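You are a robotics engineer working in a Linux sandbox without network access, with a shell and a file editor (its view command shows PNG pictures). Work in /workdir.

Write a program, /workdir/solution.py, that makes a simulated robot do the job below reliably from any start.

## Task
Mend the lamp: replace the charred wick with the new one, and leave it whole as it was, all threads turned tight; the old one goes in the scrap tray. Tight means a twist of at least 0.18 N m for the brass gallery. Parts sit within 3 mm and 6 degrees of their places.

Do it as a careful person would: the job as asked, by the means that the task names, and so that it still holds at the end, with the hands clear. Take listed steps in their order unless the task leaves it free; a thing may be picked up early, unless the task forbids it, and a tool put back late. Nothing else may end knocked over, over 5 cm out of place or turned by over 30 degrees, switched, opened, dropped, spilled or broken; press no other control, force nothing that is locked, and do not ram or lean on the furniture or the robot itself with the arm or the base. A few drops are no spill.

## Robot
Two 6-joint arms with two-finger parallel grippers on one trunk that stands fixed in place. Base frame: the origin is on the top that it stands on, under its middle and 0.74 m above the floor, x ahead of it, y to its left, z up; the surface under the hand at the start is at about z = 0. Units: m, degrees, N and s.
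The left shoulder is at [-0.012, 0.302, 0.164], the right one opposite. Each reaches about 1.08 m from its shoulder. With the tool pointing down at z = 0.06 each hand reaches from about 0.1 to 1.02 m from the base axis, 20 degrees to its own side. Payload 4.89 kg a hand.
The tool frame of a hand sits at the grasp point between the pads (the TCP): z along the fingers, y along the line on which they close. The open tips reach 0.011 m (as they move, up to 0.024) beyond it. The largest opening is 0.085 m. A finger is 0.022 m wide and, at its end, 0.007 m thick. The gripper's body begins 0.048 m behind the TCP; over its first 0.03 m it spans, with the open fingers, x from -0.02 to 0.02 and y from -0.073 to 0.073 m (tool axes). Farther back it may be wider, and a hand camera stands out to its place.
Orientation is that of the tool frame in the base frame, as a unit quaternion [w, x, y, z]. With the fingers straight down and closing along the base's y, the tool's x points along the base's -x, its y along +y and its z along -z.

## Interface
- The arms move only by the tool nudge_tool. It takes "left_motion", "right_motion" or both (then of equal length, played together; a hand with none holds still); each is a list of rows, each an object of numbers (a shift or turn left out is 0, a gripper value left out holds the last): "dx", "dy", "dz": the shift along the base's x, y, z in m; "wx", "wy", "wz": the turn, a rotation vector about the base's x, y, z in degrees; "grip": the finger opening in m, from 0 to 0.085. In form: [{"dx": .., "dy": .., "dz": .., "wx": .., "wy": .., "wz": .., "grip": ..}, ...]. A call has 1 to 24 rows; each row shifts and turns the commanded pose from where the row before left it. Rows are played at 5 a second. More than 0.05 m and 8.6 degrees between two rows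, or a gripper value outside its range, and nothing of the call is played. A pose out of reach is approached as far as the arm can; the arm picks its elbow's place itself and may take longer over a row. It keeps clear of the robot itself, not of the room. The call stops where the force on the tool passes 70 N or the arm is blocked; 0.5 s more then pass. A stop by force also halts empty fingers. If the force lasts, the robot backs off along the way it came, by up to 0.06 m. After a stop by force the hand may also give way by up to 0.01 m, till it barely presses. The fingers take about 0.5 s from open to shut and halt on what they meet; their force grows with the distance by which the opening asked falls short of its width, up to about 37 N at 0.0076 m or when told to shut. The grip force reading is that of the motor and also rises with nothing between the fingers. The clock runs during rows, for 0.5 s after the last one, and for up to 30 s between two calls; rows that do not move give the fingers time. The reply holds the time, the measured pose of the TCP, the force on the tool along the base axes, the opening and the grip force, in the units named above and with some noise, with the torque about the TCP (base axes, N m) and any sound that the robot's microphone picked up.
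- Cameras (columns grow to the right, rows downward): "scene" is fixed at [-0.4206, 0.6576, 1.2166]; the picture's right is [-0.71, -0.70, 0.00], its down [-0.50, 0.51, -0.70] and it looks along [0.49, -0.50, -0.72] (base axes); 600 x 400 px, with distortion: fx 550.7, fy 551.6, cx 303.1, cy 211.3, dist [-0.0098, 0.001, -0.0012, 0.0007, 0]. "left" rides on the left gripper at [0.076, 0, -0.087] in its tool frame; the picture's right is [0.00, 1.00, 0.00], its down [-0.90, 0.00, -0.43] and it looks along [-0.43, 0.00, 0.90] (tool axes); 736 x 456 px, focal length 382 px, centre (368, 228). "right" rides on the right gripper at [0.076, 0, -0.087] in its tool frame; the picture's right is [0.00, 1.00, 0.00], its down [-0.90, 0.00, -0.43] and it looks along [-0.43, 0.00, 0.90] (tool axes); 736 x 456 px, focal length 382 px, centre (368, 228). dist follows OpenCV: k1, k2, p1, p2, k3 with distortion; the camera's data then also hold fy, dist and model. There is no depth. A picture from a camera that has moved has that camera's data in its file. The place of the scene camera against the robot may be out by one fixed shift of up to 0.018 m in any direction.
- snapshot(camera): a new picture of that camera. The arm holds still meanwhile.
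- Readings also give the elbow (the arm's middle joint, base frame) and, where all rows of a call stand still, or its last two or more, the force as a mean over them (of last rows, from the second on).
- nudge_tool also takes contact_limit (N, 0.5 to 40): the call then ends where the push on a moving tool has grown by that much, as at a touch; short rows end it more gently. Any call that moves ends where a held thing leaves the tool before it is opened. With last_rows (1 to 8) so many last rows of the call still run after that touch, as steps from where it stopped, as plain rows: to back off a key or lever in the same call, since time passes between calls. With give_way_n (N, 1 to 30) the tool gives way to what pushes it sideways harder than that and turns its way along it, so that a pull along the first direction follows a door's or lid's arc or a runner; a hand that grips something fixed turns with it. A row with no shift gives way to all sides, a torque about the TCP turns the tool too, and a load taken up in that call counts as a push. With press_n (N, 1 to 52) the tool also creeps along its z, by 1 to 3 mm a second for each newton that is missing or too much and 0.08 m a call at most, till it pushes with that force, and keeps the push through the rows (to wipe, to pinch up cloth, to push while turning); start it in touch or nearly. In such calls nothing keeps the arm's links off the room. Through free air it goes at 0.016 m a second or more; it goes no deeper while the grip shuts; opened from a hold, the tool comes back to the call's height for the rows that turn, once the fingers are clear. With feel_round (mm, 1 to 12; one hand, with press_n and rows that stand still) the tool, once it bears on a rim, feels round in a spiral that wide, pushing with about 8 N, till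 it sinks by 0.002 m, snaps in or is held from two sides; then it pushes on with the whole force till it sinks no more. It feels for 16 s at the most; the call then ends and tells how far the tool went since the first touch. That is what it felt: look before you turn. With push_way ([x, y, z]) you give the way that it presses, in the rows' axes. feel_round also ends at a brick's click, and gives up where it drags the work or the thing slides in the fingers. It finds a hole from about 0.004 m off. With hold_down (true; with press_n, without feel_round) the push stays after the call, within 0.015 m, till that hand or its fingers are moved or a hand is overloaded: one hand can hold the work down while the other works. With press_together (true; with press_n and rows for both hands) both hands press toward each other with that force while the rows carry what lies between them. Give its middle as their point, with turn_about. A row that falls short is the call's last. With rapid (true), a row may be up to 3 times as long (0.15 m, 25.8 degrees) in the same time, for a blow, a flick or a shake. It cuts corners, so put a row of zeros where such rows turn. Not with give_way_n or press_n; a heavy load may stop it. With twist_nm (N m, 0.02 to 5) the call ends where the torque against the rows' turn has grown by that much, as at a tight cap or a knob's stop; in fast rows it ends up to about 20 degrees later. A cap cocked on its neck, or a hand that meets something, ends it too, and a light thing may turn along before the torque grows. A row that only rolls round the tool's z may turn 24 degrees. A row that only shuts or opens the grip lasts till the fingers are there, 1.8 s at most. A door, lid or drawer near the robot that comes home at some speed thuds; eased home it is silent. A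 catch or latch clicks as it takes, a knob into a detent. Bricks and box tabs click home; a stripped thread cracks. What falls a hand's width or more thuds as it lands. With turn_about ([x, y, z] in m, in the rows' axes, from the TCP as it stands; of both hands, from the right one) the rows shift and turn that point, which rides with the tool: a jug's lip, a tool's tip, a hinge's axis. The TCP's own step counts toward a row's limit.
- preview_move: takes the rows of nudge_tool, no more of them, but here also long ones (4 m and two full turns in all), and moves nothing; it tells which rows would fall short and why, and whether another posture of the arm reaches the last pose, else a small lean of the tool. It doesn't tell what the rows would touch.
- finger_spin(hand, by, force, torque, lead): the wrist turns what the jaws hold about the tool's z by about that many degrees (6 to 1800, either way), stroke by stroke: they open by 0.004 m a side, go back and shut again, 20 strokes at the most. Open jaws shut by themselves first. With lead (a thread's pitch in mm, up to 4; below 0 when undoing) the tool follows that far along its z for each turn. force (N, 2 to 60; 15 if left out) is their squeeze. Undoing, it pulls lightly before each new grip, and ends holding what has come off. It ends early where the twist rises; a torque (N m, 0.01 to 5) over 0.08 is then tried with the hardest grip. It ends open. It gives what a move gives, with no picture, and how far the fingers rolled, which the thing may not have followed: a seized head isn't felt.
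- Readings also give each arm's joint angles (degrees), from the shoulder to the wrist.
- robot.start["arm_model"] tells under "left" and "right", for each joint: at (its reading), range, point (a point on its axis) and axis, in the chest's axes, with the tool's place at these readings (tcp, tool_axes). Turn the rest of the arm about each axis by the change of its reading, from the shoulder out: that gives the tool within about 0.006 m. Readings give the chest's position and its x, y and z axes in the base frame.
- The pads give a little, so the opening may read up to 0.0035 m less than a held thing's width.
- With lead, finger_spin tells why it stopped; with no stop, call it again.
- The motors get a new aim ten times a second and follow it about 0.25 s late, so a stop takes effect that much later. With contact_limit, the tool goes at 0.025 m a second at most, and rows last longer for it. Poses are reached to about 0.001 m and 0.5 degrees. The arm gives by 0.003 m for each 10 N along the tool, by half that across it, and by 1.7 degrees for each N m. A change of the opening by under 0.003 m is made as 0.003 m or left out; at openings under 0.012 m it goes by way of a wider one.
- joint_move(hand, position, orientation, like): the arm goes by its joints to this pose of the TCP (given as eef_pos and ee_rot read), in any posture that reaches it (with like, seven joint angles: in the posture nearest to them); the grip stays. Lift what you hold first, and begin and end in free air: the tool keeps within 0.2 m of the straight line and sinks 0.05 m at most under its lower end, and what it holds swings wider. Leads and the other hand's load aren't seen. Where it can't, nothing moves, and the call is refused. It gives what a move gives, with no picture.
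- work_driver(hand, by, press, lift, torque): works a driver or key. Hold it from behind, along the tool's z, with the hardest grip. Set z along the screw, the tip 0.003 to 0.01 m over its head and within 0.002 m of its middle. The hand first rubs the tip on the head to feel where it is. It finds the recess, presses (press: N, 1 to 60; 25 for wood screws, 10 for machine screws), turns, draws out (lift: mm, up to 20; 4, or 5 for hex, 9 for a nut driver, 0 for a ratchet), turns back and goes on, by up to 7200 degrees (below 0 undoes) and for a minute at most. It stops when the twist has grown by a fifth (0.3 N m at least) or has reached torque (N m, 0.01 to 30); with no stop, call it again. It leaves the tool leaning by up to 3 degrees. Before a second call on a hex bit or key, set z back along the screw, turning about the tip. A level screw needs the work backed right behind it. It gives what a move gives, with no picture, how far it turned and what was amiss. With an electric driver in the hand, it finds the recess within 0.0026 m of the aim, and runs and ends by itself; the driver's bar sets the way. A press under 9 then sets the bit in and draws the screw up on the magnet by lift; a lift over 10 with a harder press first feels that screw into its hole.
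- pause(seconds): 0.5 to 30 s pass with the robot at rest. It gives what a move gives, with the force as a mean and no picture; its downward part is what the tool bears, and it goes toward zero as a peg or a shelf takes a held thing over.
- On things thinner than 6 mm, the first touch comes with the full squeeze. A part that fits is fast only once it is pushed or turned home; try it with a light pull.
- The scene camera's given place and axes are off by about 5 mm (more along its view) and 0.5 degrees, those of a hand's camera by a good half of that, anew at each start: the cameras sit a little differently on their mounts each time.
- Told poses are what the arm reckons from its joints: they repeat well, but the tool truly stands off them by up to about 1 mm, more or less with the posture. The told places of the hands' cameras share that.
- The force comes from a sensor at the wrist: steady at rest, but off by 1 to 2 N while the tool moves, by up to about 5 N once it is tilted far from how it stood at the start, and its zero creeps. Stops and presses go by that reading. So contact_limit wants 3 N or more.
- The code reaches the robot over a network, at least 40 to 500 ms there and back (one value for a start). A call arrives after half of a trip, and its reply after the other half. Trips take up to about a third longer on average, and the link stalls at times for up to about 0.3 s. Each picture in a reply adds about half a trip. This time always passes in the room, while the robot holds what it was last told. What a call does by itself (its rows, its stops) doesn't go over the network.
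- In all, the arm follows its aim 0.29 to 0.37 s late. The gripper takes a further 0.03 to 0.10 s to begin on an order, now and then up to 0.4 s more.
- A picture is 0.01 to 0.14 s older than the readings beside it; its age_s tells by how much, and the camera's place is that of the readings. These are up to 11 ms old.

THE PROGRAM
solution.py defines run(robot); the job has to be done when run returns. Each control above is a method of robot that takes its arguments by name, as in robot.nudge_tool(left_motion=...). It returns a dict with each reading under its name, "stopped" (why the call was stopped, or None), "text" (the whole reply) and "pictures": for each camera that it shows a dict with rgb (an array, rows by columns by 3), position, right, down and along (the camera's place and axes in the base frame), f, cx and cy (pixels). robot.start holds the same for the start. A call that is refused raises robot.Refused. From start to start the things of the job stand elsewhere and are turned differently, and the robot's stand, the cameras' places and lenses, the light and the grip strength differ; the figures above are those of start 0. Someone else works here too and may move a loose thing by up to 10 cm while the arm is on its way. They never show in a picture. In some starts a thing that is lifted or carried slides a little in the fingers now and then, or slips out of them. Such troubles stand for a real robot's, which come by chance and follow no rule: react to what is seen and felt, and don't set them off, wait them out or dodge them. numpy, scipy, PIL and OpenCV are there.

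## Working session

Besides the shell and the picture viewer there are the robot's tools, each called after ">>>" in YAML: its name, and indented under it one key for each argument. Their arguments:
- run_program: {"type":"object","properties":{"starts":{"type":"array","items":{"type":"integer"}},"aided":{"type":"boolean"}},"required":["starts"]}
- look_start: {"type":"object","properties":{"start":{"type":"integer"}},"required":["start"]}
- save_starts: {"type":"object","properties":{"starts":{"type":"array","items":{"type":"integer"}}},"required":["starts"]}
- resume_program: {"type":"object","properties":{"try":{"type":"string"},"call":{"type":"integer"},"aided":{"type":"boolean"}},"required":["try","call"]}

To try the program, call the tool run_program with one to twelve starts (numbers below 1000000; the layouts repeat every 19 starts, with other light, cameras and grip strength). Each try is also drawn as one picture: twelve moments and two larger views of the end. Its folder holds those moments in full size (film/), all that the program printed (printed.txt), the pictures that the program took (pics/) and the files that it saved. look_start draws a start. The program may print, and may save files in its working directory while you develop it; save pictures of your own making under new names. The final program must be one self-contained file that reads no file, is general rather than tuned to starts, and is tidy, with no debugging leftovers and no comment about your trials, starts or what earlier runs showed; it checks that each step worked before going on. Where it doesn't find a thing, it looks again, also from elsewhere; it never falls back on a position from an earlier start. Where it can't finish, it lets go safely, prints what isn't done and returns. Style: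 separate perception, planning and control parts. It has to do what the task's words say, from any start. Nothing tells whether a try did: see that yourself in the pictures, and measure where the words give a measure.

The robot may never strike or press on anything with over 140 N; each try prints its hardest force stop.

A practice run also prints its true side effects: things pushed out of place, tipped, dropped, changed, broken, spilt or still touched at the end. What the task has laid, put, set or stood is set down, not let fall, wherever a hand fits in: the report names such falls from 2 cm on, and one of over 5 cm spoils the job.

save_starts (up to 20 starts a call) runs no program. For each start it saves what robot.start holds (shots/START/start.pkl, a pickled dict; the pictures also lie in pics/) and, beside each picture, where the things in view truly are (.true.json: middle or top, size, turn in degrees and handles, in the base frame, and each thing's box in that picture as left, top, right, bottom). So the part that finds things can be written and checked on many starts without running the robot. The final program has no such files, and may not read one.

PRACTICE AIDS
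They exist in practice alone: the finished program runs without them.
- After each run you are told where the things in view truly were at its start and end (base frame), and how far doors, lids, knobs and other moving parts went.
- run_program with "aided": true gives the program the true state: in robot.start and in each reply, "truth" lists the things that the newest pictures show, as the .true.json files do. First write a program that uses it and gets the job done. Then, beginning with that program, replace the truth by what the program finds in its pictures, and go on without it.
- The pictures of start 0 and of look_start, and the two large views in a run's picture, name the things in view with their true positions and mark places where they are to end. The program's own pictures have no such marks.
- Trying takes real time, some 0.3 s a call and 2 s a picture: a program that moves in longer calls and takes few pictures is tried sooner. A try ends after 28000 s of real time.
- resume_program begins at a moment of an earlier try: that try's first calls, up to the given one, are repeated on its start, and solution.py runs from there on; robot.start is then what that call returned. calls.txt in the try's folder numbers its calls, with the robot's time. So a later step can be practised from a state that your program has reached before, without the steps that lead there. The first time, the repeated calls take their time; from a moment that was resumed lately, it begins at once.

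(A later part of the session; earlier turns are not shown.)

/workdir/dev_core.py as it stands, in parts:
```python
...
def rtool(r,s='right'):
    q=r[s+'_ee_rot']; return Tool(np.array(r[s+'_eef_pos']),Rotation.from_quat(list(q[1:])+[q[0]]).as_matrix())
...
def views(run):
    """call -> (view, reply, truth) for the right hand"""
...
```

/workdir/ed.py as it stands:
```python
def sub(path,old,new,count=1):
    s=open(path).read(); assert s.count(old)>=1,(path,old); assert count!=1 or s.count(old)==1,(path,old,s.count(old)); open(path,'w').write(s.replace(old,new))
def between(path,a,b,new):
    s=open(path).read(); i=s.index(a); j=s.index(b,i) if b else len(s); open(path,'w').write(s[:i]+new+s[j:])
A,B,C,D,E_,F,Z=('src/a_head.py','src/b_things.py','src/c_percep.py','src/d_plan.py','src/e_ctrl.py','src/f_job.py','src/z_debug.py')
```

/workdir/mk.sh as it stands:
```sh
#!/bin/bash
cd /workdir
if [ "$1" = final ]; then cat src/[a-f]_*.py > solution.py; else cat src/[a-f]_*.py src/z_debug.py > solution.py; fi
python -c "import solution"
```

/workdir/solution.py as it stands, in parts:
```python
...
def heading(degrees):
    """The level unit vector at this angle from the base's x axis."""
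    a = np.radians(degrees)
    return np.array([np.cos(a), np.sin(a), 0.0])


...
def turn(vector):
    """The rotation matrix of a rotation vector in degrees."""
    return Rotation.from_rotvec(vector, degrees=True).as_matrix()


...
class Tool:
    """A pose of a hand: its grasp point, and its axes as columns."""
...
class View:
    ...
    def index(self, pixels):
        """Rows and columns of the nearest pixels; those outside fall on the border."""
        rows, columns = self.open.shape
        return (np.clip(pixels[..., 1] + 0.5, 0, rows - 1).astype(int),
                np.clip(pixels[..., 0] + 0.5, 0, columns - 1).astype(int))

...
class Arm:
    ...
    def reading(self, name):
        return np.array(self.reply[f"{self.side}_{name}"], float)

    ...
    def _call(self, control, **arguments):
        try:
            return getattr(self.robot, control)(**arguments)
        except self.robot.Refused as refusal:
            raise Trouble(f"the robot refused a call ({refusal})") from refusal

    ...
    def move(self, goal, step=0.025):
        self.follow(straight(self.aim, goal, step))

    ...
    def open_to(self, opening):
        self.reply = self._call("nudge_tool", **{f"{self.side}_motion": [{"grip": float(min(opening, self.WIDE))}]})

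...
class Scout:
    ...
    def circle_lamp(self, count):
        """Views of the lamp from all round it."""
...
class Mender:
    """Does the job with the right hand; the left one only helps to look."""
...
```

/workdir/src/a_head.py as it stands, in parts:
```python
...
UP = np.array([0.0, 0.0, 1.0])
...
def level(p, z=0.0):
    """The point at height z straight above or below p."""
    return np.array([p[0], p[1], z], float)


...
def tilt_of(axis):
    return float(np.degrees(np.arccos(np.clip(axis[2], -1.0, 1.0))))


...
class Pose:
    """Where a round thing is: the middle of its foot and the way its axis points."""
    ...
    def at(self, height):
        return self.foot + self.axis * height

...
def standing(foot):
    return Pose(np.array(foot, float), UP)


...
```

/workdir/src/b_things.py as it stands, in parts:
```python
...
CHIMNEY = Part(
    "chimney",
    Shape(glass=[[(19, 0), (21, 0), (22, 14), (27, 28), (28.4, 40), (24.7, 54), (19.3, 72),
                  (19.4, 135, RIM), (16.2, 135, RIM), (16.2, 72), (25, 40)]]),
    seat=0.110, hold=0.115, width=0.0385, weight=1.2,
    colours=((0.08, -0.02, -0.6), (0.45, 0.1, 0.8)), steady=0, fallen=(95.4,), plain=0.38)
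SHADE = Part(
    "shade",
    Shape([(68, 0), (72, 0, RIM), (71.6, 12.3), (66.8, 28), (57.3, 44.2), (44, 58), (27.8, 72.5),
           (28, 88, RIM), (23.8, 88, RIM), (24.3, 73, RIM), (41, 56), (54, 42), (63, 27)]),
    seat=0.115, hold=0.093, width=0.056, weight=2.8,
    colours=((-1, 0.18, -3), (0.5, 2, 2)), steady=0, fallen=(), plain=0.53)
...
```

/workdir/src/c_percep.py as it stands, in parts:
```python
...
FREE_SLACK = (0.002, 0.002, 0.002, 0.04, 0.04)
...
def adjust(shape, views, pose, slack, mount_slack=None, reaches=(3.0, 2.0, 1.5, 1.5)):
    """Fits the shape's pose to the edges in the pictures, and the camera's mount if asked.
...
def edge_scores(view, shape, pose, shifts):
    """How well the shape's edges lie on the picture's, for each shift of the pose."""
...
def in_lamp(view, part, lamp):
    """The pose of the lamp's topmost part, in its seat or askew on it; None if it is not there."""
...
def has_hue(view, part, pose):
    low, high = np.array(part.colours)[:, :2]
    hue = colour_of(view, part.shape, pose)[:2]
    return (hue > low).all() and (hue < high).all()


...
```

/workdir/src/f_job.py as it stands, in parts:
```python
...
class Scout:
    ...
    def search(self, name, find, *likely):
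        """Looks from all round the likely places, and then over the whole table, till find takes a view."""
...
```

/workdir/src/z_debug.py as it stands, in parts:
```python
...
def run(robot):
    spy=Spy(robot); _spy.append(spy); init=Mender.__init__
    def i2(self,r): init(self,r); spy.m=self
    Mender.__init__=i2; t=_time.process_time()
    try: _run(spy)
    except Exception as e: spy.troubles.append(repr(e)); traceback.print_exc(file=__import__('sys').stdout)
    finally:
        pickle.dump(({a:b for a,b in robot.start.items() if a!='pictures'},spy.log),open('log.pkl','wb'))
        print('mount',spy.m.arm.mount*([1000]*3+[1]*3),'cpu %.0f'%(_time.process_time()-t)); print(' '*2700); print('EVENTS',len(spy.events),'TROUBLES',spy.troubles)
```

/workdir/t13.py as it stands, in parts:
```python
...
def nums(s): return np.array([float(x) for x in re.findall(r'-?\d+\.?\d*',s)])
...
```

View /workdir/viz/a.png

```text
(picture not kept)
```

```bash
cd /workdir && diff -r src src_bak_044; cat dev_core.py | head -70; cat t25.py | head -40
```

```text
diff -r src/f_job.py src_bak_044/f_job.py
455c455
<         return float(np.clip(0.3 * self.arm.reading("grip_force"), 7.0, 11.0))
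---
>         return float(np.clip(0.5 * self.arm.reading("grip_force"), 8.0, 20.0))
import sys,glob,time,os
from devlib import *
exec(''.join(open(f).read() for f in sorted(glob.glob('/workdir/src/[a-d]_*.py'))))
np.set_printoptions(suppress=True,precision=2,linewidth=200)
PARTS={'shade':SHADE,'chimney':CHIMNEY,'thimble':THIMBLE,'gallery':GALLERY,'charred wick':OLD_WICK,'new wick':NEW_WICK}
def rtool(r,s='right'):
    q=r[s+'_ee_rot']; return Tool(np.array(r[s+'_eef_pos']),Rotation.from_quat(list(q[1:])+[q[0]]).as_matrix())
def dtool(d,s='right'): return rtool(d['read'],s)
def mkview(path,s='right',mount=np.zeros(6),tc=None):
    p,d=load(path); return View(p,mount,tc).behind(finger_screens(dtool(d,s),d['read'][s+'_opening'])),d
def tr(d,name):
    t=[t for t in d['truth'] if t['name']==name and 'centre' in t]
    return np.array([t[0]['centre'][0],t[0]['centre'][1],t[0]['foot_top_z'][0]]) if t else None
def shots(run):
    """call number -> (side, picture, reply)"""
    start,log=pickle.load(open(run+'/log.pkl','rb'))[:2]
    files=[f for f in sorted(glob.glob(run+'/pics/*.png'),key=lambda f:int(os.path.basename(f).split('_')[0])) if '/000_' not in f]
    snaps=[]; last=start
    for i,(n,kw,r) in enumerate(log):
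        if 'right_eef_pos' in r: last=r
        if n=='snapshot': snaps.append((i+1,kw,{**last,**r}))
    out={}
    for f,(i,kw,r) in zip(files[-len(snaps):],snaps):
        s=kw['camera']; p=dict(r['pictures'][s]); p['rgb']=cv2.imread(f)[:,:,::-1].copy(); out[i]=(s,p,r)
    return out
def draw(view,shape,pose,zoom=4,pad=12,box=None):
    pts,n=view.outline(shape,pose,2.0)
    px=view.project(pose.foot+pts@tipped(pose.axis).T)
    im=np.ascontiguousarray(view.rgb[:,:,::-1]).copy(); im[view.open==0,0]+=40
    im=cv2.resize(im,None,fx=zoom,fy=zoom,interpolation=cv2.INTER_CUBIC)
    im=(255*(im/255.)**0.75).astype(np.uint8)
    for q in (px+0.5)*zoom-0.5: cv2.circle(im,(int(round(q[0])),int(round(q[1]))),1,(0,0,255),-1)
    lo=np.maximum(((px.min(0)-pad)*zoom).astype(int),0); hi=((px.max(0)+pad)*zoom).astype(int)
    if box: lo,hi=np.array(box[:2])*zoom,np.array(box[2:])*zoom
    return im[lo[1]:hi[1],lo[0]:hi[0]]
import re
def nums(s): return np.array([float(x) for x in re.findall(r'-?\d+\.?\d*',s)])
def mount_of(run): return nums([l for l in open(run+'/printed.txt') if l.startswith('mount')][0])[:6]/([1000]*3+[1]*3)
TN={'new wick':NEW_WICK,'charred wick':OLD_WICK,'brass gallery':GALLERY,'perforated thimble':THIMBLE,'glass chimney':CHIMNEY,'green shade':SHADE}
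def views(run):
    """call -> (view, reply, truth) for the right hand"""
    S=shots(run); m=mount_of(run); tc=None; out={}
    for k in sorted(S):
        s,p,r=S[k]
        if s!='right': continue
        if tc is None: tc=View(p).table_colour
        out[k]=((lambda p=p,r=r,tc=tc:View(p,m,tc).behind(finger_screens(rtool(r),r['right_opening']))),r,{t['name']:t for t in (r.get('truth') or []) if 'centre' in t})
    return out
from dev_core import *
LEDGES=((0.005, 0.097), (0.039, 0.097), (0.043, 0.085))
def perched(views, part, lamp):
    shape=part.shape
    shifts = 0.002 * np.array(list(product(range(-2, 3), repeat=3)))
    guesses = [shape.resting(level(lamp.foot + radius * heading(azimuth), height), tilt, azimuth + way)
               for radius, height in LEDGES for azimuth in range(0, 360, 8) for tilt in range(10, 171, 10) for way in (0,180)]
    scores = np.array([sum(edge_scores(view, shape, pose, shifts) for view in views) for pose in guesses])
    best = np.argsort(-scores.max(axis=1))[:8]
    return [(scores[k].max()/len(views),)+adjust(shape, views, Pose(guesses[k].foot + shifts[scores[k].argmax()], guesses[k].axis), FREE_SLACK) for k in best]
if __name__=='__main__':
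  for run in sys.argv[2:]:
    run='runs/'+run; V=views(run); txt=open(run+'/printed.txt').read()
    d=int(re.findall(r'   #(\d+)',txt[:txt.index('>> DROP gallery')])[-1]); lamp=standing(nums([l for l in txt[:txt.index('>> DROP gallery')].split('\n') if l.startswith('  lamp True')][-1])[:3]/1000)
    T=[V[k][2]['brass gallery'] for k in sorted(V) if k>d and 'brass gallery' in V[k][2]][-1]
    ks=[k for k in sorted(V) if k>d and np.linalg.norm((rtool(V[k][1]).position-lamp.foot)[:2])<0.09]
    ks=[k for k in ks if rtool(V[k][1]).position[2]>0.3][:2]+ks[2:4]; ks=ks[:3]
    t=time.process_time(); part=PARTS[sys.argv[1]]; F=perched([V[k][0]() for k in ks],part,lamp); o=sorted(range(len(F)),key=lambda i:-F[i][2])
    print(run[-3:],ks,'t %.0f'%(time.process_time()-t),'true tilt',T['tilt'],' | '.join('#%d s%.2f q%.2f t%.0f d%.1f'%(i,F[i][0],F[i][2],tilt_of(F[i][1].axis),1000*np.linalg.norm(F[i][1].at(0.0214)-T['centre'])) for i in o[:2]+o[-2:]),flush=True)
```

```bash
cd /workdir && python - <<'EOF'
import glob,re
n=0
for f in sorted(glob.glob('runs/0*/printed.txt')):
    t=open(f).read().split('\n')
    if any('>> DROP' in l or 'TOPPLE' in l for l in t): tag='H'
    else: tag=' '; n+=any('>> fit shade' in l for l in t)
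    phase=''
    for i,l in enumerate(t):
        if l.startswith('>> ') and l.split()[1] in('take','park','fit','scrap','unscrew'): phase=l[3:]
        if l.startswith('TROUBLE') and 'slipped' in l:
            p=[x for x in t[:i] if x.startswith('   #') and ' n=' in x][-1]
            m=re.search(r'#(\d+) t=(\d+) n=(\d+) d=\[([^\]]*)\].*-> \[([^\]]*)\]',p)
            print(tag,f[5:18],l[12:26],'|',phase,'| #',m[1],'t',m[2],'d',' '.join(m[4].split()),'->',' '.join(m[5].split()),(re.findall(r'row \d+',p) or [''])[0],'of',m[3])
print(n)
EOF
```

```text
  019_start62/p gallery slippe | take gallery | # 315 t 699 d 0. 0. 43.1 0. -> 148.2 -1.5 170.3 row 9 of 9
  019_start69/p gallery slippe | take gallery | # 338 t 645 d 0. 0. 43. 0. -> 149.1 -2.2 166.8 row 9 of 9
  031_start216/ gallery slippe | take gallery | # 201 t 426 d 0. 0. 90. -0.02 -> 460.9 -300.2 156.7 row 5 of 5
  031_start218/ shade slipped  | take shade | # 388 t 654 d 0. 0. 30. 0. -> 370.3 -120.1 118. row 7 of 7
  031_start219/ thimble slippe | park thimble | # 89 t 160 d 310. -74.8 -49.7 -89.73 -> 460. -74.5 207.2 row 15 of 19
  031_start219/ thimble slippe | take thimble | # 105 t 179 d -26.7 -15.4 84.6 0.02 -> 332.5 -97.5 161.7 row 5 of 5
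  032_start210/ gallery slippe | park gallery | # 131 t 286 d -0.4 0.8 -79.2 -0.05 -> 355. -569.6 60.3 row 5 of 5
H 035_start210/ thimble slippe | take thimble | # 161 t 305 d -55.5 -254.7 37.3 59.72 -> 193.6 200.6 206.5 row 6 of 15
  044_start231/ gallery slippe | take gallery | # 214 t 404 d -0.1 -0.1 90. 0. -> 399.7 -419.4 156.5 row 5 of 5
  045_start223/ shade slipped  | take shade | # 44 t 102 d 0. 0. 119.1 0. -> 149.5 100. 269.8 row 13 of 24
  045_start231/ shade slipped  | take shade | # 44 t 99 d 0. 0. 119.1 0. -> 150. 100.2 326.7 row 24 of 24
  045_start97/p chimney slippe | take chimney | # 308 t 517 d -0.1 -0.1 90. 0.02 -> 385. 74.3 211.3 row 4 of 5
56
```

```bash
cd /workdir && python - <<'EOF'
from ed import *
sub(F,'np.clip(0.3 * self.arm.reading("grip_force"), 7.0, 11.0)','np.clip(0.45 * self.arm.reading("grip_force"), 8.0, 15.0)')
EOF
cat > overlamp2.py <<'EOF'

_rng=np.random.default_rng()
def dropover(self,part):
    arm,world=self.arm,self.world
    off=_rng.uniform(0,OFF); az=_rng.uniform(0,360); t=_rng.uniform(0,6)
    arm.move(Tool(arm.aim.position+off*heading(az),turn(t*heading(_rng.uniform(0,360)))@arm.aim.rotation))
    arm.load=None; arm.open_to(arm.opening+0.006); arm._call('pause',seconds=2.0); r=arm._call('snapshot',camera='right')
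    t=[t for t in r['truth'] if 'centre' in t and part.name.split()[-1] in t['name'] and ('wick' not in part.name or t['name']==part.name)]
    c=t and np.array(t[0]['centre'])-world.lamp.foot
    _spy[-1].troubles.append('off %.0f -> '%(off*1000)+('r %.0f z %.0f tilt %d'%(1000*np.hypot(*c[:2]),1000*c[2],t[0]['tilt']) if t else 'unseen'))
    print('>> DROP',part.name,_spy[-1].troubles[-1])
    if not CYCLES: arm.open_to(0.085); self.scout.circle_lamp(3)
Mender.dropover=dropover
_init=Mender.__init__
def init(self,r):
    _init(self,r); S=lambda p,f:(p.name,p,f)
    k=[s[1] for s in self.steps].index(PART)
    self.steps=self.steps[:k]+([S(PART,self.dropover),S(PART,self.fit)]*CYCLES or [S(PART,self.dropover)])
Mender.__init__=init
Mender.review=lambda self:None
Mender.ATTEMPTS=3
EOF
./mk.sh; echo 'PART,CYCLES,OFF=SHADE,0,0.02' >> solution.py; cat overlamp2.py >> solution.py; sed -i "s/print(' '\*2700)/print('\\\\n'*2700)/" src/z_debug.py; grep -c "n'\*2700" src/z_debug.py; sed -i "s/print(' '\*2700)/print('\\\\n'*2700)/" solution.py
```

```text
1
```

>>> run_program:
  starts: [222,223]
  aided: true

```text
start 222: the program ran to its end; ended at 984 s after 626 calls; force stops 0; side effects: none; picture: runs/046_start222/film.png
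truly, at the start (base frame, m): new wick middle [0.277, 0.13, 0.018], turned 179.0 degrees; perforated thimble middle [0.15, -0.05, 0.133], turned -90.0 degrees; glass chimney middle [0.15, -0.05, 0.178], turned -90.0 degrees; green shade middle [0.15, -0.05, 0.159], turned -90.0 degrees; brass gallery middle [0.15, -0.05, 0.107], turned -90.0 degrees; scrap tray top [0.301, -0.237, 0.004], turned -78.0 degrees; leaflet middle [0.435, 0.148, 0.133], turned -93.0 degrees; scrap tray middle [0.301, -0.237, 0.013], turned -78.0 degrees
truly, at the end (base frame, m): new wick middle [0.277, 0.13, 0.018], turned 179.0 degrees; glass chimney middle [0.15, -0.051, 0.178], turned -89.0 degrees; green shade middle [0.149, -0.059, 0.165], turned -92.0 degrees; brass gallery middle [0.15, -0.05, 0.107], turned -90.0 degrees; scrap tray top [0.301, -0.237, 0.004], turned -78.0 degrees; scrap tray middle [0.301, -0.237, 0.013], turned -78.0 degrees; oil lamp font middle [0.15, -0.05, 0.065], turned -90.0 degrees
































































































































































































































































































































































































































































































































































































































































































































































































































































































































































































































































































































































































































































































































































































































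





























































































































































































































































































































































































































































































































































































































































































































































EVENTS 2 TROUBLES ['off 12 -> r 9 z 165 tilt 13', '#212 the hand cannot get there', '#212 the lamp is not to be found', '#325 the shade is not to be found', '#389 the hand cannot get there', '#430 the lamp is not to be found', '#497 the hand cannot get there', '#538 the shade is not to be found', "#622 the lamp's place is not certain", '#622 there were too many setbacks with the shade']

start 223: the program ran to its end; ended at 1266 s after 692 calls; force stops 0; side effects: none; picture: runs/046_start223/film.png
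truly, at the start (base frame, m): new wick middle [0.001, 0.195, 0.018], turned -7.0 degrees; glass chimney middle [0.15, 0.1, 0.178], turned -90.0 degrees; green shade middle [0.15, 0.1, 0.159], turned -90.0 degrees; scrap tray top [0.084, -0.196, 0.004], turned -121.0 degrees; leaflet middle [0.448, 0.265, 0.133], turned -104.0 degrees
truly, at the end (base frame, m): new wick middle [0.001, 0.195, 0.018], turned -7.0 degrees; glass chimney middle [0.15, 0.101, 0.178], turned -90.0 degrees; green shade middle [0.152, 0.11, 0.164], turned -95.0 degrees; scrap tray top [0.084, -0.196, 0.004], turned -121.0 degrees













































































































































































































































































































































































































































































































































































































































































































































































































































































































































































































































































































































































































































































































































































































































































































































































































































































































































































































































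















































































































































































































































































































































EVENTS 2 TROUBLES ['off 19 -> r 10 z 164 tilt 11', '#166 the hand cannot get there', '#166 the lamp is not to be found', '#279 the shade is not to be found', '#343 the hand cannot get there', '#384 the lamp is not to be found', '#451 the hand cannot get there', '#492 the shade is not to be found', "#688 the lamp's place is not certain", '#688 there were too many setbacks with the shade']
```

```bash
cd /workdir && sed -i "s/print('\\\\n'\*2700)/print(' '*2700)/" src/z_debug.py && grep -c "' '\*2700" src/z_debug.py; for f in runs/04[45]*/printed.txt runs/031*/printed.txt; do grep -B1 'top shade (' $f | grep 'lamp True' | sed 's/.*\] \[\([0-9.]*\),.*/\1/;s/.*\] \[\([0-9.]*\)\]/\1/' | tr '\n' ' '; echo -n '| '; done; echo; cat > t27.py <<'EOF'
from dev_core import *
def askew(view, part, lamp, pivot):
    shape=part.shape
    shifts = 0.002 * np.array(list(product(range(-2, 3), range(-2, 3), range(0, 6))))
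    axes=[turn(tilt*heading(a))@UP for tilt in (4,8,12,16,20) for a in range(0,360,15)]
    guesses=[Pose(level(lamp.foot,part.seat+pivot)-pivot*axis,axis) for axis in axes]
    scores=np.array([edge_scores(view,shape,g,shifts) for g in guesses])
    return [(scores[k].max(),)+adjust(shape,[view],Pose(guesses[k].foot+shifts[scores[k].argmax()],guesses[k].axis),FREE_SLACK) for k in np.argsort(-scores.max(axis=1))[:3]]
if __name__=='__main__':
  for run,lamp in (('045_start231',(0.15,0.1,0)),('046_start222',(0.15,-0.05,0)),('046_start223',(0.15,0.1,0))):
    V=views('runs/'+run); lamp=standing(lamp); n=0
    for k in sorted(V):
        f,r,T=V[k]
        if k<38 or 'green shade' not in T or np.linalg.norm((rtool(r).position-lamp.foot)[:2])>0.1: continue
        t=time.process_time(); v=f(); F=askew(v,SHADE,lamp,0.08); S=T['green shade']
        print(run,k,'z %.2f'%rtool(r).position[2],'t %.1f'%(time.process_time()-t),'true tilt',S['tilt'],' | '.join('s%.2f q%.2f t%.1f d%.1f'%(s,q,tilt_of(p.axis),1000*np.linalg.norm(p.at(0.044)-S['centre'])) for s,p,q in F))
        n+=1
        if n>6: break
EOF
python t27.py
```

```text
1
0.65 0.53 | 0.69 0.54 | 0.74 0.73 | 0.72 0.65 | 0.68 0.52 | 0.69 0.53 | 0.62 0.57 | 0.7 0.67 | 0.72 0.74 | 0.71 0.66 | 0.73 0.66 | 0.7 0.61 | 0.69 0.58 | 0.66 0.54 | 0.62 0.52 | 0.69 0.46 0.58 | 0.71 | 0.66 0.66 | 0.66 0.66 | 0.72 0.65 | 0.69 0.67 | 0.68 0.62 | 0.59 0.53 | 0.61 0.57 | 0.66 | 0.73 | 0.7 0.64 | 0.62 | 0.71 0.72 | 0.7 0.63 | 
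045_start231 39 z 0.28 t 0.7 true tilt 0 s0.56 q0.47 t3.5 d6.9 | s0.56 q0.50 t3.5 d6.7 | s0.55 q0.62 t3.5 d3.0
045_start231 47 z 0.33 t 0.7 true tilt 8 s0.73 q0.79 t7.6 d2.0 | s0.68 q0.70 t7.8 d1.1 | s0.67 q0.81 t7.6 d2.3
045_start231 51 z 0.26 t 0.7 true tilt 8 s0.55 q0.73 t8.3 d0.9 | s0.55 q0.60 t8.5 d1.4 | s0.53 q0.52 t4.0 d4.0
045_start231 56 z 0.32 t 0.7 true tilt 8 s0.59 q0.72 t8.2 d1.9 | s0.57 q0.48 t3.5 d6.2 | s0.56 q0.56 t7.8 d1.5
045_start231 60 z 0.32 t 0.7 true tilt 8 s0.65 q0.78 t8.4 d0.7 | s0.61 q0.80 t8.5 d0.6 | s0.60 q0.64 t5.0 d3.6
045_start231 65 z 0.28 t 0.7 true tilt 8 s0.60 q0.73 t7.3 d1.6 | s0.55 q0.50 t4.3 d4.8 | s0.55 q0.63 t7.5 d1.4
045_start231 69 z 0.36 t 0.6 true tilt 8 s0.77 q0.79 t7.4 d2.1 | s0.71 q0.81 t7.3 d2.3 | s0.71 q0.70 t7.2 d1.9
046_start222 39 z 0.28 t 0.7 true tilt 0 s0.50 q0.48 t3.1 d6.8 | s0.50 q0.51 t3.2 d2.5 | s0.50 q0.45 t3.2 d7.5
046_start222 50 z 0.36 t 0.6 true tilt 13 s0.52 q0.61 t12.9 d0.8 | s0.51 q0.48 t11.9 d3.7 | s0.51 q0.52 t8.4 d10.0
046_start222 55 z 0.36 t 0.6 true tilt 13 s0.54 q0.59 t12.9 d1.2 | s0.54 q0.50 t12.1 d3.9 | s0.52 q0.41 t7.8 d8.7
046_start222 59 z 0.26 t 0.7 true tilt 13 s0.43 q0.66 t12.5 d2.2 | s0.42 q0.69 t13.1 d1.1 | s0.41 q0.46 t8.6 d4.7
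046_start222 64 z 0.26 t 0.8 true tilt 13 s0.48 q0.65 t12.9 d1.6 | s0.41 q0.59 t15.6 d3.4 | s0.37 q0.38 t3.7 d12.8
046_start222 68 z 0.26 t 0.8 true tilt 13 s0.35 q0.58 t13.1 d1.3 | s0.33 q0.40 t8.7 d1.0 | s0.32 q0.42 t8.1 d4.1
046_start222 72 z 0.32 t 0.7 true tilt 13 s0.50 q0.69 t12.9 d0.9 | s0.45 q0.45 t4.5 d10.0 | s0.45 q0.45 t4.1 d9.7
046_start223 39 z 0.28 t 0.7 true tilt 0 s0.52 q0.54 t2.9 d4.1 | s0.51 q0.62 t3.7 d3.1 | s0.51 q0.56 t2.9 d4.7
046_start223 50 z 0.36 t 0.6 true tilt 11 s0.66 q0.85 t10.8 d0.4 | s0.63 q0.85 t11.1 d1.9 | s0.62 q0.71 t8.5 d1.6
046_start223 55 z 0.36 t 0.6 true tilt 11 s0.66 q0.82 t10.7 d0.6 | s0.63 q0.68 t8.0 d1.7 | s0.63 q0.82 t10.9 d1.7
046_start223 59 z 0.26 t 0.8 true tilt 11 s0.45 q0.47 t8.2 d5.8 | s0.45 q0.74 t10.8 d0.3 | s0.44 q0.62 t9.3 d1.3
046_start223 64 z 0.26 t 0.8 true tilt 11 s0.42 q0.51 t8.5 d4.6 | s0.39 q0.49 t8.6 d2.1 | s0.38 q0.68 t10.9 d0.3
046_start223 68 z 0.26 t 0.8 true tilt 11 s0.43 q0.66 t11.4 d1.1 | s0.39 q0.49 t4.4 d4.9 | s0.38 q0.56 t11.8 d1.8
046_start223 76 z 0.36 t 0.6 true tilt 11 s0.66 q0.83 t10.7 d0.3 | s0.63 q0.83 t10.9 d1.8 | s0.60 q0.72 t8.0 d1.8
```

```bash
cd /workdir && ./mk.sh; echo 'PART,CYCLES,OFF=CHIMNEY,0,0.008' >> solution.py; cat overlamp2.py >> solution.py
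```

```text
(no output)
```

>>> run_program:
  starts: [222,223,224,225,226,227,228,229]
  aided: true

```text
start 222: the program ran to its end; ended at 165 s after 88 calls; force stops 0; side effects: none; picture: runs/047_start222/film.png
truly, at the start (base frame, m): new wick middle [0.277, 0.13, 0.018], turned 179.0 degrees; perforated thimble middle [0.15, -0.05, 0.133], turned -90.0 degrees; glass chimney middle [0.15, -0.05, 0.178], turned -90.0 degrees; green shade middle [0.15, -0.05, 0.159], turned -90.0 degrees; brass gallery middle [0.15, -0.05, 0.107], turned -90.0 degrees; scrap tray top [0.301, -0.237, 0.004], turned -78.0 degrees; leaflet middle [0.435, 0.148, 0.133], turned -93.0 degrees; scrap tray middle [0.301, -0.237, 0.013], turned -78.0 degrees
truly, at the end (base frame, m): new wick middle [0.277, 0.13, 0.018], turned 179.0 degrees; perforated thimble middle [0.15, -0.05, 0.133], turned -90.0 degrees; glass chimney middle [0.15, -0.049, 0.178], turned -70.0 degrees; green shade middle [0.385, -0.48, 0.044], turned 125.0 degrees; brass gallery middle [0.15, -0.05, 0.107], turned -90.0 degrees; scrap tray top [0.301, -0.237, 0.004], turned -78.0 degrees; scrap tray middle [0.301, -0.237, 0.013], turned -78.0 degrees; oil lamp font middle [0.15, -0.05, 0.065], turned -90.0 degrees
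                                                                                                                                                                                                                                                                                                                                                                                                                                                                                                                                                                                                                                                                                                                                                                                                                                                                                                                                                                                                                                                                                                                                                                                                                                                                                                                                                                                                                                                                                                                                                                                                                                                                                                                                                                                                                                                                                                                                                                                                                                                                                                                                                                                                                                                                                                                                                                                                                                                                                                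                                                   
EVENTS 1 TROUBLES ['off 2 -> r 1 z 178 tilt 0']

start 223: the program ran to its end; ended at 184 s after 86 calls; force stops 0; side effects: none; picture: runs/047_start223/film.png
truly, at the start (base frame, m): new wick middle [0.001, 0.195, 0.018], turned -7.0 degrees; glass chimney middle [0.15, 0.1, 0.178], turned -90.0 degrees; green shade middle [0.15, 0.1, 0.159], turned -90.0 degrees; scrap tray top [0.084, -0.196, 0.004], turned -121.0 degrees; leaflet middle [0.448, 0.265, 0.133], turned -104.0 degrees
truly, at the end (base frame, m): new wick middle [0.001, 0.195, 0.018], turned -7.0 degrees; perforated thimble middle [0.15, 0.1, 0.133], turned -90.0 degrees; glass chimney middle [0.151, 0.1, 0.178], turned -89.0 degrees; green shade middle [0.385, -0.15, 0.044], turned 159.0 degrees; brass gallery middle [0.15, 0.1, 0.107], turned -90.0 degrees; scrap tray top [0.084, -0.196, 0.004], turned -121.0 degrees
                                                                                                                                                                                                                                                                                                                                                                                                                                                                                                                                                                                                                                                                                                                                                                                                                                                                                                                                                                                                                                                                                                                                                                                                                                                                                                                                                                                                                                                        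                                                                                                                                                                                                                                                                                                                                                                                                                                                                                                                                                                                                                                                                                                                                                                                                                                                                                                                                                                                                                                                                                           
EVENTS 2 TROUBLES ['off 0 -> r 1 z 178 tilt 0']

start 224: the program ran to its end; ended at 172 s after 86 calls; force stops 0; side effects: none; picture: runs/047_start224/film.png
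truly, at the start (base frame, m): new wick middle [0.171, 0.179, 0.018], turned -125.0 degrees; glass chimney middle [0.15, 0.05, 0.178], turned -90.0 degrees; green shade middle [0.15, 0.05, 0.159], turned -90.0 degrees; brass gallery middle [0.15, 0.05, 0.107], turned -90.0 degrees; scrap tray top [0.148, -0.177, 0.004], turned -95.0 degrees; leaflet middle [0.482, 0.333, 0.133], turned -89.0 degrees
truly, at the end (base frame, m): new wick middle [0.171, 0.179, 0.018], turned -125.0 degrees; perforated thimble middle [0.15, 0.05, 0.133], turned -89.0 degrees; glass chimney middle [0.15, 0.05, 0.178], turned -89.0 degrees; green shade middle [0.401, -0.075, 0.044], turned 177.0 degrees; brass gallery middle [0.15, 0.05, 0.107], turned -90.0 degrees; scrap tray top [0.148, -0.177, 0.004], turned -95.0 degrees
                                                                                                                                                                                                                                                                                                                                                                                                                                                                                                                                                                                                                                                                                                                                                                                                                                                                                                                                                                                                                                                                                                                                                                                                                                                                                                                                                                                                                                                                                                                                                                                                                                    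                                                                                                                                                                                                                                                                                                                                                                                                                                                                                                                                                                                                                                                                                                                                                                                                                                                                                                               
EVENTS 2 TROUBLES ['off 7 -> r 0 z 178 tilt 0']

start 225: the program ran to its end; ended at 164 s after 86 calls; force stops 0; side effects: none; picture: runs/047_start225/film.png
truly, at the start (base frame, m): new wick middle [0.303, -0.018, 0.018], turned -85.0 degrees; glass chimney middle [0.15, 0.05, 0.178], turned -90.0 degrees; green shade middle [0.15, 0.05, 0.159], turned -90.0 degrees; brass gallery middle [0.15, 0.05, 0.107], turned -90.0 degrees; scrap tray top [0.201, -0.174, 0.004], turned -107.0 degrees; leaflet middle [0.357, 0.436, 0.133], turned -91.0 degrees
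truly, at the end (base frame, m): new wick middle [0.303, -0.018, 0.018], turned -85.0 degrees; perforated thimble middle [0.15, 0.05, 0.133], turned -90.0 degrees; glass chimney middle [0.144, 0.065, 0.181], turned -109.0 degrees; green shade middle [0.43, -0.21, 0.044], turned 162.0 degrees; brass gallery middle [0.15, 0.05, 0.107], turned -90.0 degrees; scrap tray top [0.201, -0.174, 0.004], turned -107.0 degrees; scrap tray middle [0.201, -0.174, 0.013], turned -107.0 degrees
                                                                                                                                                                                                                                                                                                                                                                                                                                                                                                                                                                                                                                                                                                                                                                                                                                                                                                                                                                                                                                                                                                                                                                                                                                                                                                                                                                                                                                                                                                                                                                                                                                                                                                                                                                                                                                                                                                                                                                                          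                                                                                                                                                                                                                                                                                                                                                                                                                                                                                                                                                       
EVENTS 1 TROUBLES ['off 4 -> r 16 z 181 tilt 16']

start 226: the program ran to its end; ended at 176 s after 86 calls; force stops 0; side effects: none; picture: runs/047_start226/film.png
truly, at the start (base frame, m): perforated thimble middle [0.15, 0.1, 0.133], turned -90.0 degrees; glass chimney middle [0.15, 0.1, 0.178], turned -90.0 degrees; green shade middle [0.15, 0.1, 0.159], turned -90.0 degrees; brass gallery middle [0.15, 0.1, 0.107], turned -90.0 degrees; scrap tray top [0.085, -0.183, 0.004], turned -84.0 degrees; leaflet middle [0.397, 0.399, 0.133], turned -81.0 degrees
truly, at the end (base frame, m): new wick middle [0.219, 0.316, 0.018], turned 24.0 degrees; perforated thimble middle [0.15, 0.1, 0.133], turned -125.0 degrees; glass chimney middle [0.151, 0.1, 0.178], turned -87.0 degrees; green shade middle [0.37, -0.015, 0.044], turned 174.0 degrees; brass gallery middle [0.15, 0.1, 0.107], turned -90.0 degrees; scrap tray top [0.085, -0.183, 0.004], turned -84.0 degrees
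                                                                                                                                                                                                                                                                                                                                                                                                                                                                                                                                                                                                                                                                                                                                                                                                                                                                                                                                                                                                                                                                                                                                                                                                                                                                                                                                                                                                                                                                                                                                                                                                                                                                                                                                                                                                                                                                                                                                                                                                                                                                                                                                                                                                                                                                                                                                                                                                                                                                                                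                                                   
EVENTS 2 TROUBLES ['off 7 -> r 1 z 178 tilt 0']

start 227: the program ran to its end; ended at 174 s after 86 calls; force stops 0; side effects: none; picture: runs/047_start227/film.png
truly, at the start (base frame, m): new wick middle [0.14, 0.224, 0.018], turned 83.0 degrees; glass chimney middle [0.15, 0.1, 0.178], turned -90.0 degrees; green shade middle [0.15, 0.1, 0.159], turned -90.0 degrees; scrap tray top [0.242, -0.18, 0.004], turned -121.0 degrees; leaflet middle [0.423, 0.358, 0.133], turned -93.0 degrees
truly, at the end (base frame, m): new wick middle [0.14, 0.224, 0.018], turned 83.0 degrees; perforated thimble middle [0.149, 0.1, 0.133], turned -88.0 degrees; glass chimney middle [0.15, 0.101, 0.178], turned -90.0 degrees; green shade middle [0.46, -0.03, 0.044], turned 175.0 degrees; brass gallery middle [0.15, 0.1, 0.107], turned -90.0 degrees; scrap tray top [0.242, -0.18, 0.004], turned -121.0 degrees; scrap tray middle [0.242, -0.18, 0.013], turned -121.0 degrees
                                                                                                                                                                                                                                                                                                                                                                                                                                                                                                                                                                                                                                                                                                                                                                                                                                                                                                                                                                                                                                                                                                                                                                                                                                                                                                                                                                                            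                                                                                                                                                                                                                                                                                                                                                                                                                                                                                                                                                                                                                                                                                                                                                                                                                                                                                                                                                                                                                                                                                                                                                       
EVENTS 2 TROUBLES ['off 5 -> r 1 z 178 tilt 0']

start 228: the program ran to its end; ended at 171 s after 86 calls; force stops 0; side effects: none; picture: runs/047_start228/film.png
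truly, at the start (base frame, m): new wick middle [0.015, 0.099, 0.018], turned -57.0 degrees; glass chimney middle [0.15, -0.05, 0.178], turned -90.0 degrees; green shade middle [0.15, -0.05, 0.159], turned -90.0 degrees
truly, at the end (base frame, m): new wick middle [0.015, 0.099, 0.018], turned -57.0 degrees; perforated thimble middle [0.15, -0.05, 0.133], turned -90.0 degrees; glass chimney middle [0.15, -0.05, 0.178], turned -89.0 degrees; green shade middle [0.445, -0.075, 0.044], turned -172.0 degrees; brass gallery middle [0.15, -0.05, 0.107], turned -90.0 degrees; scrap tray top [0.273, -0.262, 0.004], turned -114.0 degrees; scrap tray middle [0.273, -0.262, 0.013], turned -114.0 degrees; oil lamp font middle [0.15, -0.05, 0.065], turned -90.0 degrees
                                                                                                                                                                                                                                                                                                                                                                                                                                                                                                                                                                                                                                                                                                                                                                                                                                                                                                                                                                                                                                                                                                                                                                                                                                                                                                                                                                                                                                                                                                                                                                                                                                                                                      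                                                                                                                                                                                                                                                                                                                                                                                                                                                                                                                                                                                                                                                                                                                                                                                                                                                             
EVENTS 2 TROUBLES ['off 2 -> r 0 z 178 tilt 0']

start 229: the program ran to its end; ended at 196 s after 87 calls; force stops 0; side effects: none; picture: runs/047_start229/film.png
truly, at the start (base frame, m): new wick middle [0.269, 0.144, 0.018], turned 140.0 degrees; glass chimney middle [0.15, 0.0, 0.178], turned -90.0 degrees; green shade middle [0.15, 0.0, 0.159], turned -90.0 degrees; scrap tray top [0.264, -0.187, 0.004], turned -120.0 degrees; leaflet middle [0.444, 0.34, 0.133], turned -96.0 degrees
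truly, at the end (base frame, m): new wick middle [0.269, 0.144, 0.018], turned 140.0 degrees; perforated thimble middle [0.15, 0.0, 0.133], turned -90.0 degrees; glass chimney middle [0.149, 0.0, 0.178], turned -85.0 degrees; green shade middle [0.43, -0.375, 0.044], turned 135.0 degrees; brass gallery middle [0.15, 0.0, 0.107], turned -90.0 degrees; scrap tray top [0.264, -0.187, 0.004], turned -120.0 degrees; scrap tray middle [0.264, -0.187, 0.013], turned -120.0 degrees
                                                                                                                                                                                                                                                                                                                                                                                                                                                                                                                                                                                                                                                                                                                                                                                                                                                                                                                                                                                                                                                                                                                                                                                                                                                                                                                                                                                                                                                                                                                                                                                                                                                                                                                                                                                                                                                                                                                                                                                               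                                                                                                                                                                                                                                                                                                                                                                                                                                                                                                                                                    
EVENTS 2 TROUBLES ['off 2 -> r 1 z 178 tilt 0']
```

```bash
cd /workdir && cat > t28.py <<'EOF'
from t27 import *
for run,part,name,piv in (('047_start225',CHIMNEY,'glass chimney',0.0),('047_start226',CHIMNEY,'glass chimney',0.0),('045_start97',CHIMNEY,'glass chimney',0.0),('045_start213',CHIMNEY,'glass chimney',0.0),('045_start97',SHADE,'green shade',0.08)):
    V=views('runs/'+run); n=0
    lamp=standing(nums([l for l in open('runs/'+run+'/printed.txt') if l.startswith('  lamp True')][2])[:3]/1000)
    for k in sorted(V):
        f,r,T=V[k]
        if k<(70 if part is CHIMNEY else 50) or np.linalg.norm((rtool(r).position-lamp.foot)[:2])>0.03: continue
        v=f(); F=askew(v,part,lamp,piv); S=T.get(name); old=in_lamp(v,part,lamp)
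        print(run,part.name,k,'z %.2f'%rtool(r).position[2],'op',r['right_opening'],'true',S and (S['centre'],S['tilt']),'old',old and '%.0f'%tilt_of(old.axis),' | '.join('s%.2f q%.2f t%.1f d%.1f hue %d'%(s,q,tilt_of(p.axis),1000*np.linalg.norm(p.at(part.shape.height/2)-S['centre']) if S else -1,has_hue(v,part,p)) for s,p,q in F))
        n+=1
        if n>4: break
EOF
python t28.py
```

```text
047_start225 chimney 71 z 0.28 op 0.0448 true ([0.144, 0.065, 0.181], 16) old None s0.48 q0.37 t12.2 d31.6 hue 0 | s0.45 q0.39 t15.6 d33.6 hue 0 | s0.45 q0.41 t12.0 d31.0 hue 0
047_start225 chimney 76 z 0.36 op 0.0848 true ([0.144, 0.065, 0.181], 16) old None s0.53 q0.54 t11.8 d29.1 hue 0 | s0.52 q0.46 t12.2 d30.7 hue 0 | s0.52 q0.52 t8.0 d28.1 hue 0
047_start225 chimney 78 z 0.29 op 0.0848 true ([0.144, 0.065, 0.181], 16) old None s0.52 q0.41 t16.0 d21.2 hue 0 | s0.52 q0.52 t12.1 d19.8 hue 0 | s0.50 q0.37 t16.3 d23.9 hue 0
047_start225 chimney 80 z 0.36 op 0.0848 true ([0.144, 0.065, 0.181], 16) old None s0.49 q0.50 t16.4 d5.1 hue 1 | s0.45 q0.47 t12.0 d29.3 hue 0 | s0.45 q0.43 t19.6 d8.6 hue 1
047_start225 chimney 82 z 0.29 op 0.0848 true ([0.144, 0.065, 0.181], 16) old None s0.57 q0.51 t15.9 d3.6 hue 0 | s0.55 q0.49 t19.4 d7.7 hue 0 | s0.53 q0.50 t15.8 d7.8 hue 0
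047_start226 chimney 71 z 0.28 op 0.0452 true ([0.151, 0.1, 0.178], 0) old 0 s0.44 q0.37 t16.0 d16.2 hue 0 | s0.44 q0.33 t15.9 d15.7 hue 0 | s0.44 q0.36 t11.7 d18.9 hue 0
047_start226 chimney 76 z 0.36 op 0.0852 true ([0.151, 0.1, 0.178], 0) old 0 s0.51 q0.42 t12.2 d13.6 hue 0 | s0.46 q0.38 t11.7 d12.2 hue 0 | s0.46 q0.37 t15.5 d17.6 hue 0
047_start226 chimney 78 z 0.29 op 0.0852 true ([0.151, 0.1, 0.178], 0) old 0 s0.55 q0.38 t11.9 d14.9 hue 0 | s0.55 q0.38 t12.5 d15.4 hue 0 | s0.54 q0.41 t16.3 d20.4 hue 0
047_start226 chimney 80 z 0.36 op 0.0852 true ([0.151, 0.1, 0.178], 0) old 0 s0.45 q0.40 t4.1 d3.5 hue 1 | s0.45 q0.43 t4.3 d4.8 hue 1 | s0.44 q0.38 t4.2 d4.0 hue 1
047_start226 chimney 82 z 0.29 op 0.0852 true ([0.151, 0.1, 0.178], 0) old 0 s0.45 q0.36 t11.6 d15.8 hue 0 | s0.43 q0.35 t15.7 d16.7 hue 0 | s0.43 q0.32 t11.8 d14.5 hue 0
045_start97 chimney 84 z 0.22 op 0.0848 true ([0.386, 0.075, 0.068], 0) old None s0.42 q0.30 t20.0 d247.0 hue 0 | s0.42 q0.34 t19.9 d245.1 hue 0 | s0.40 q0.22 t15.9 d244.4 hue 0
045_start97 chimney 105 z 0.18 op 0.0853 true ([0.386, 0.075, 0.068], 0) old None s0.37 q0.26 t15.9 d248.1 hue 1 | s0.36 q0.29 t20.0 d245.1 hue 1 | s0.35 q0.29 t12.0 d261.8 hue 0
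045_start97 chimney 146 z 0.19 op 0.0853 true ([0.386, 0.075, 0.068], 0) old None s0.25 q0.16 t11.9 d245.0 hue 1 | s0.24 q0.16 t16.0 d243.6 hue 1 | s0.24 q0.20 t21.2 d256.7 hue 1
045_start97 chimney 184 z 0.20 op 0.024 true ([0.386, 0.075, 0.068], 0) old None s0.34 q0.29 t7.6 d259.4 hue 0 | s0.33 q0.25 t7.7 d259.0 hue 0 | s0.32 q0.24 t7.7 d261.6 hue 0
045_start97 chimney 187 z 0.17 op 0.024 true ([0.386, 0.075, 0.068], 0) old None s0.24 q0.24 t12.1 d245.9 hue 1 | s0.20 q0.21 t16.3 d255.2 hue 1 | s0.19 q0.19 t12.1 d244.8 hue 0
045_start213 chimney 84 z 0.22 op 0.0848 true ([0.219, 0.194, 0.068], 0) old None s0.32 q0.33 t19.9 d340.6 hue 0 | s0.31 q0.30 t19.8 d343.2 hue 0 | s0.26 q0.27 t12.0 d323.1 hue 1
045_start213 chimney 105 z 0.18 op 0.0852 true ([0.219, 0.194, 0.068], 0) old None s0.33 q0.36 t12.6 d321.0 hue 0 | s0.31 q0.39 t12.1 d325.8 hue 0 | s0.31 q0.38 t12.0 d329.5 hue 0
045_start213 chimney 147 z 0.19 op 0.0848 true ([0.219, 0.194, 0.068], 0) old None s0.20 q0.32 t7.8 d327.5 hue 1 | s0.18 q0.28 t19.3 d305.8 hue 0 | s0.18 q0.24 t19.4 d300.0 hue 0
045_start213 chimney 195 z 0.20 op 0.0232 true ([0.219, 0.194, 0.068], 0) old None s0.26 q0.32 t7.8 d331.5 hue 1 | s0.25 q0.29 t7.9 d323.3 hue 0 | s0.25 q0.27 t8.0 d318.0 hue 0
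045_start213 chimney 204 z 0.19 op 0.0852 true ([0.219, 0.194, 0.068], 0) old None s0.21 q0.31 t7.2 d327.0 hue 1 | s0.18 q0.28 t7.8 d325.0 hue 1 | s0.17 q0.28 t7.8 d321.9 hue 1
045_start97 shade 63 z 0.28 op 0.0853 true ([0.401, -0.375, 0.044], 0) old None s0.51 q0.38 t3.7 d546.8 hue 0 | s0.50 q0.46 t3.4 d547.4 hue 0 | s0.50 q0.37 t3.5 d548.6 hue 0
045_start97 shade 84 z 0.22 op 0.0848 true ([0.401, -0.375, 0.044], 0) old None s0.33 q0.24 t4.1 d545.1 hue 0 | s0.32 q0.22 t3.9 d545.3 hue 0 | s0.31 q0.30 t3.8 d549.0 hue 0
045_start97 shade 105 z 0.18 op 0.0853 true ([0.401, -0.375, 0.044], 0) old None s0.26 q0.16 t8.3 d554.3 hue 0 | s0.24 q0.19 t8.7 d549.4 hue 0 | s0.24 q0.15 t4.1 d553.5 hue 0
045_start97 shade 146 z 0.19 op 0.0853 true ([0.401, -0.375, 0.044], 0) old None s0.26 q0.19 t3.9 d553.3 hue 0 | s0.25 q0.19 t3.9 d553.8 hue 0 | s0.23 q0.17 t8.3 d552.6 hue 0
045_start97 shade 184 z 0.20 op 0.024 true ([0.401, -0.375, 0.044], 0) old None s0.42 q0.19 t8.3 d549.1 hue 0 | s0.42 q0.29 t4.1 d545.7 hue 0 | s0.42 q0.19 t4.3 d545.6 hue 0
```

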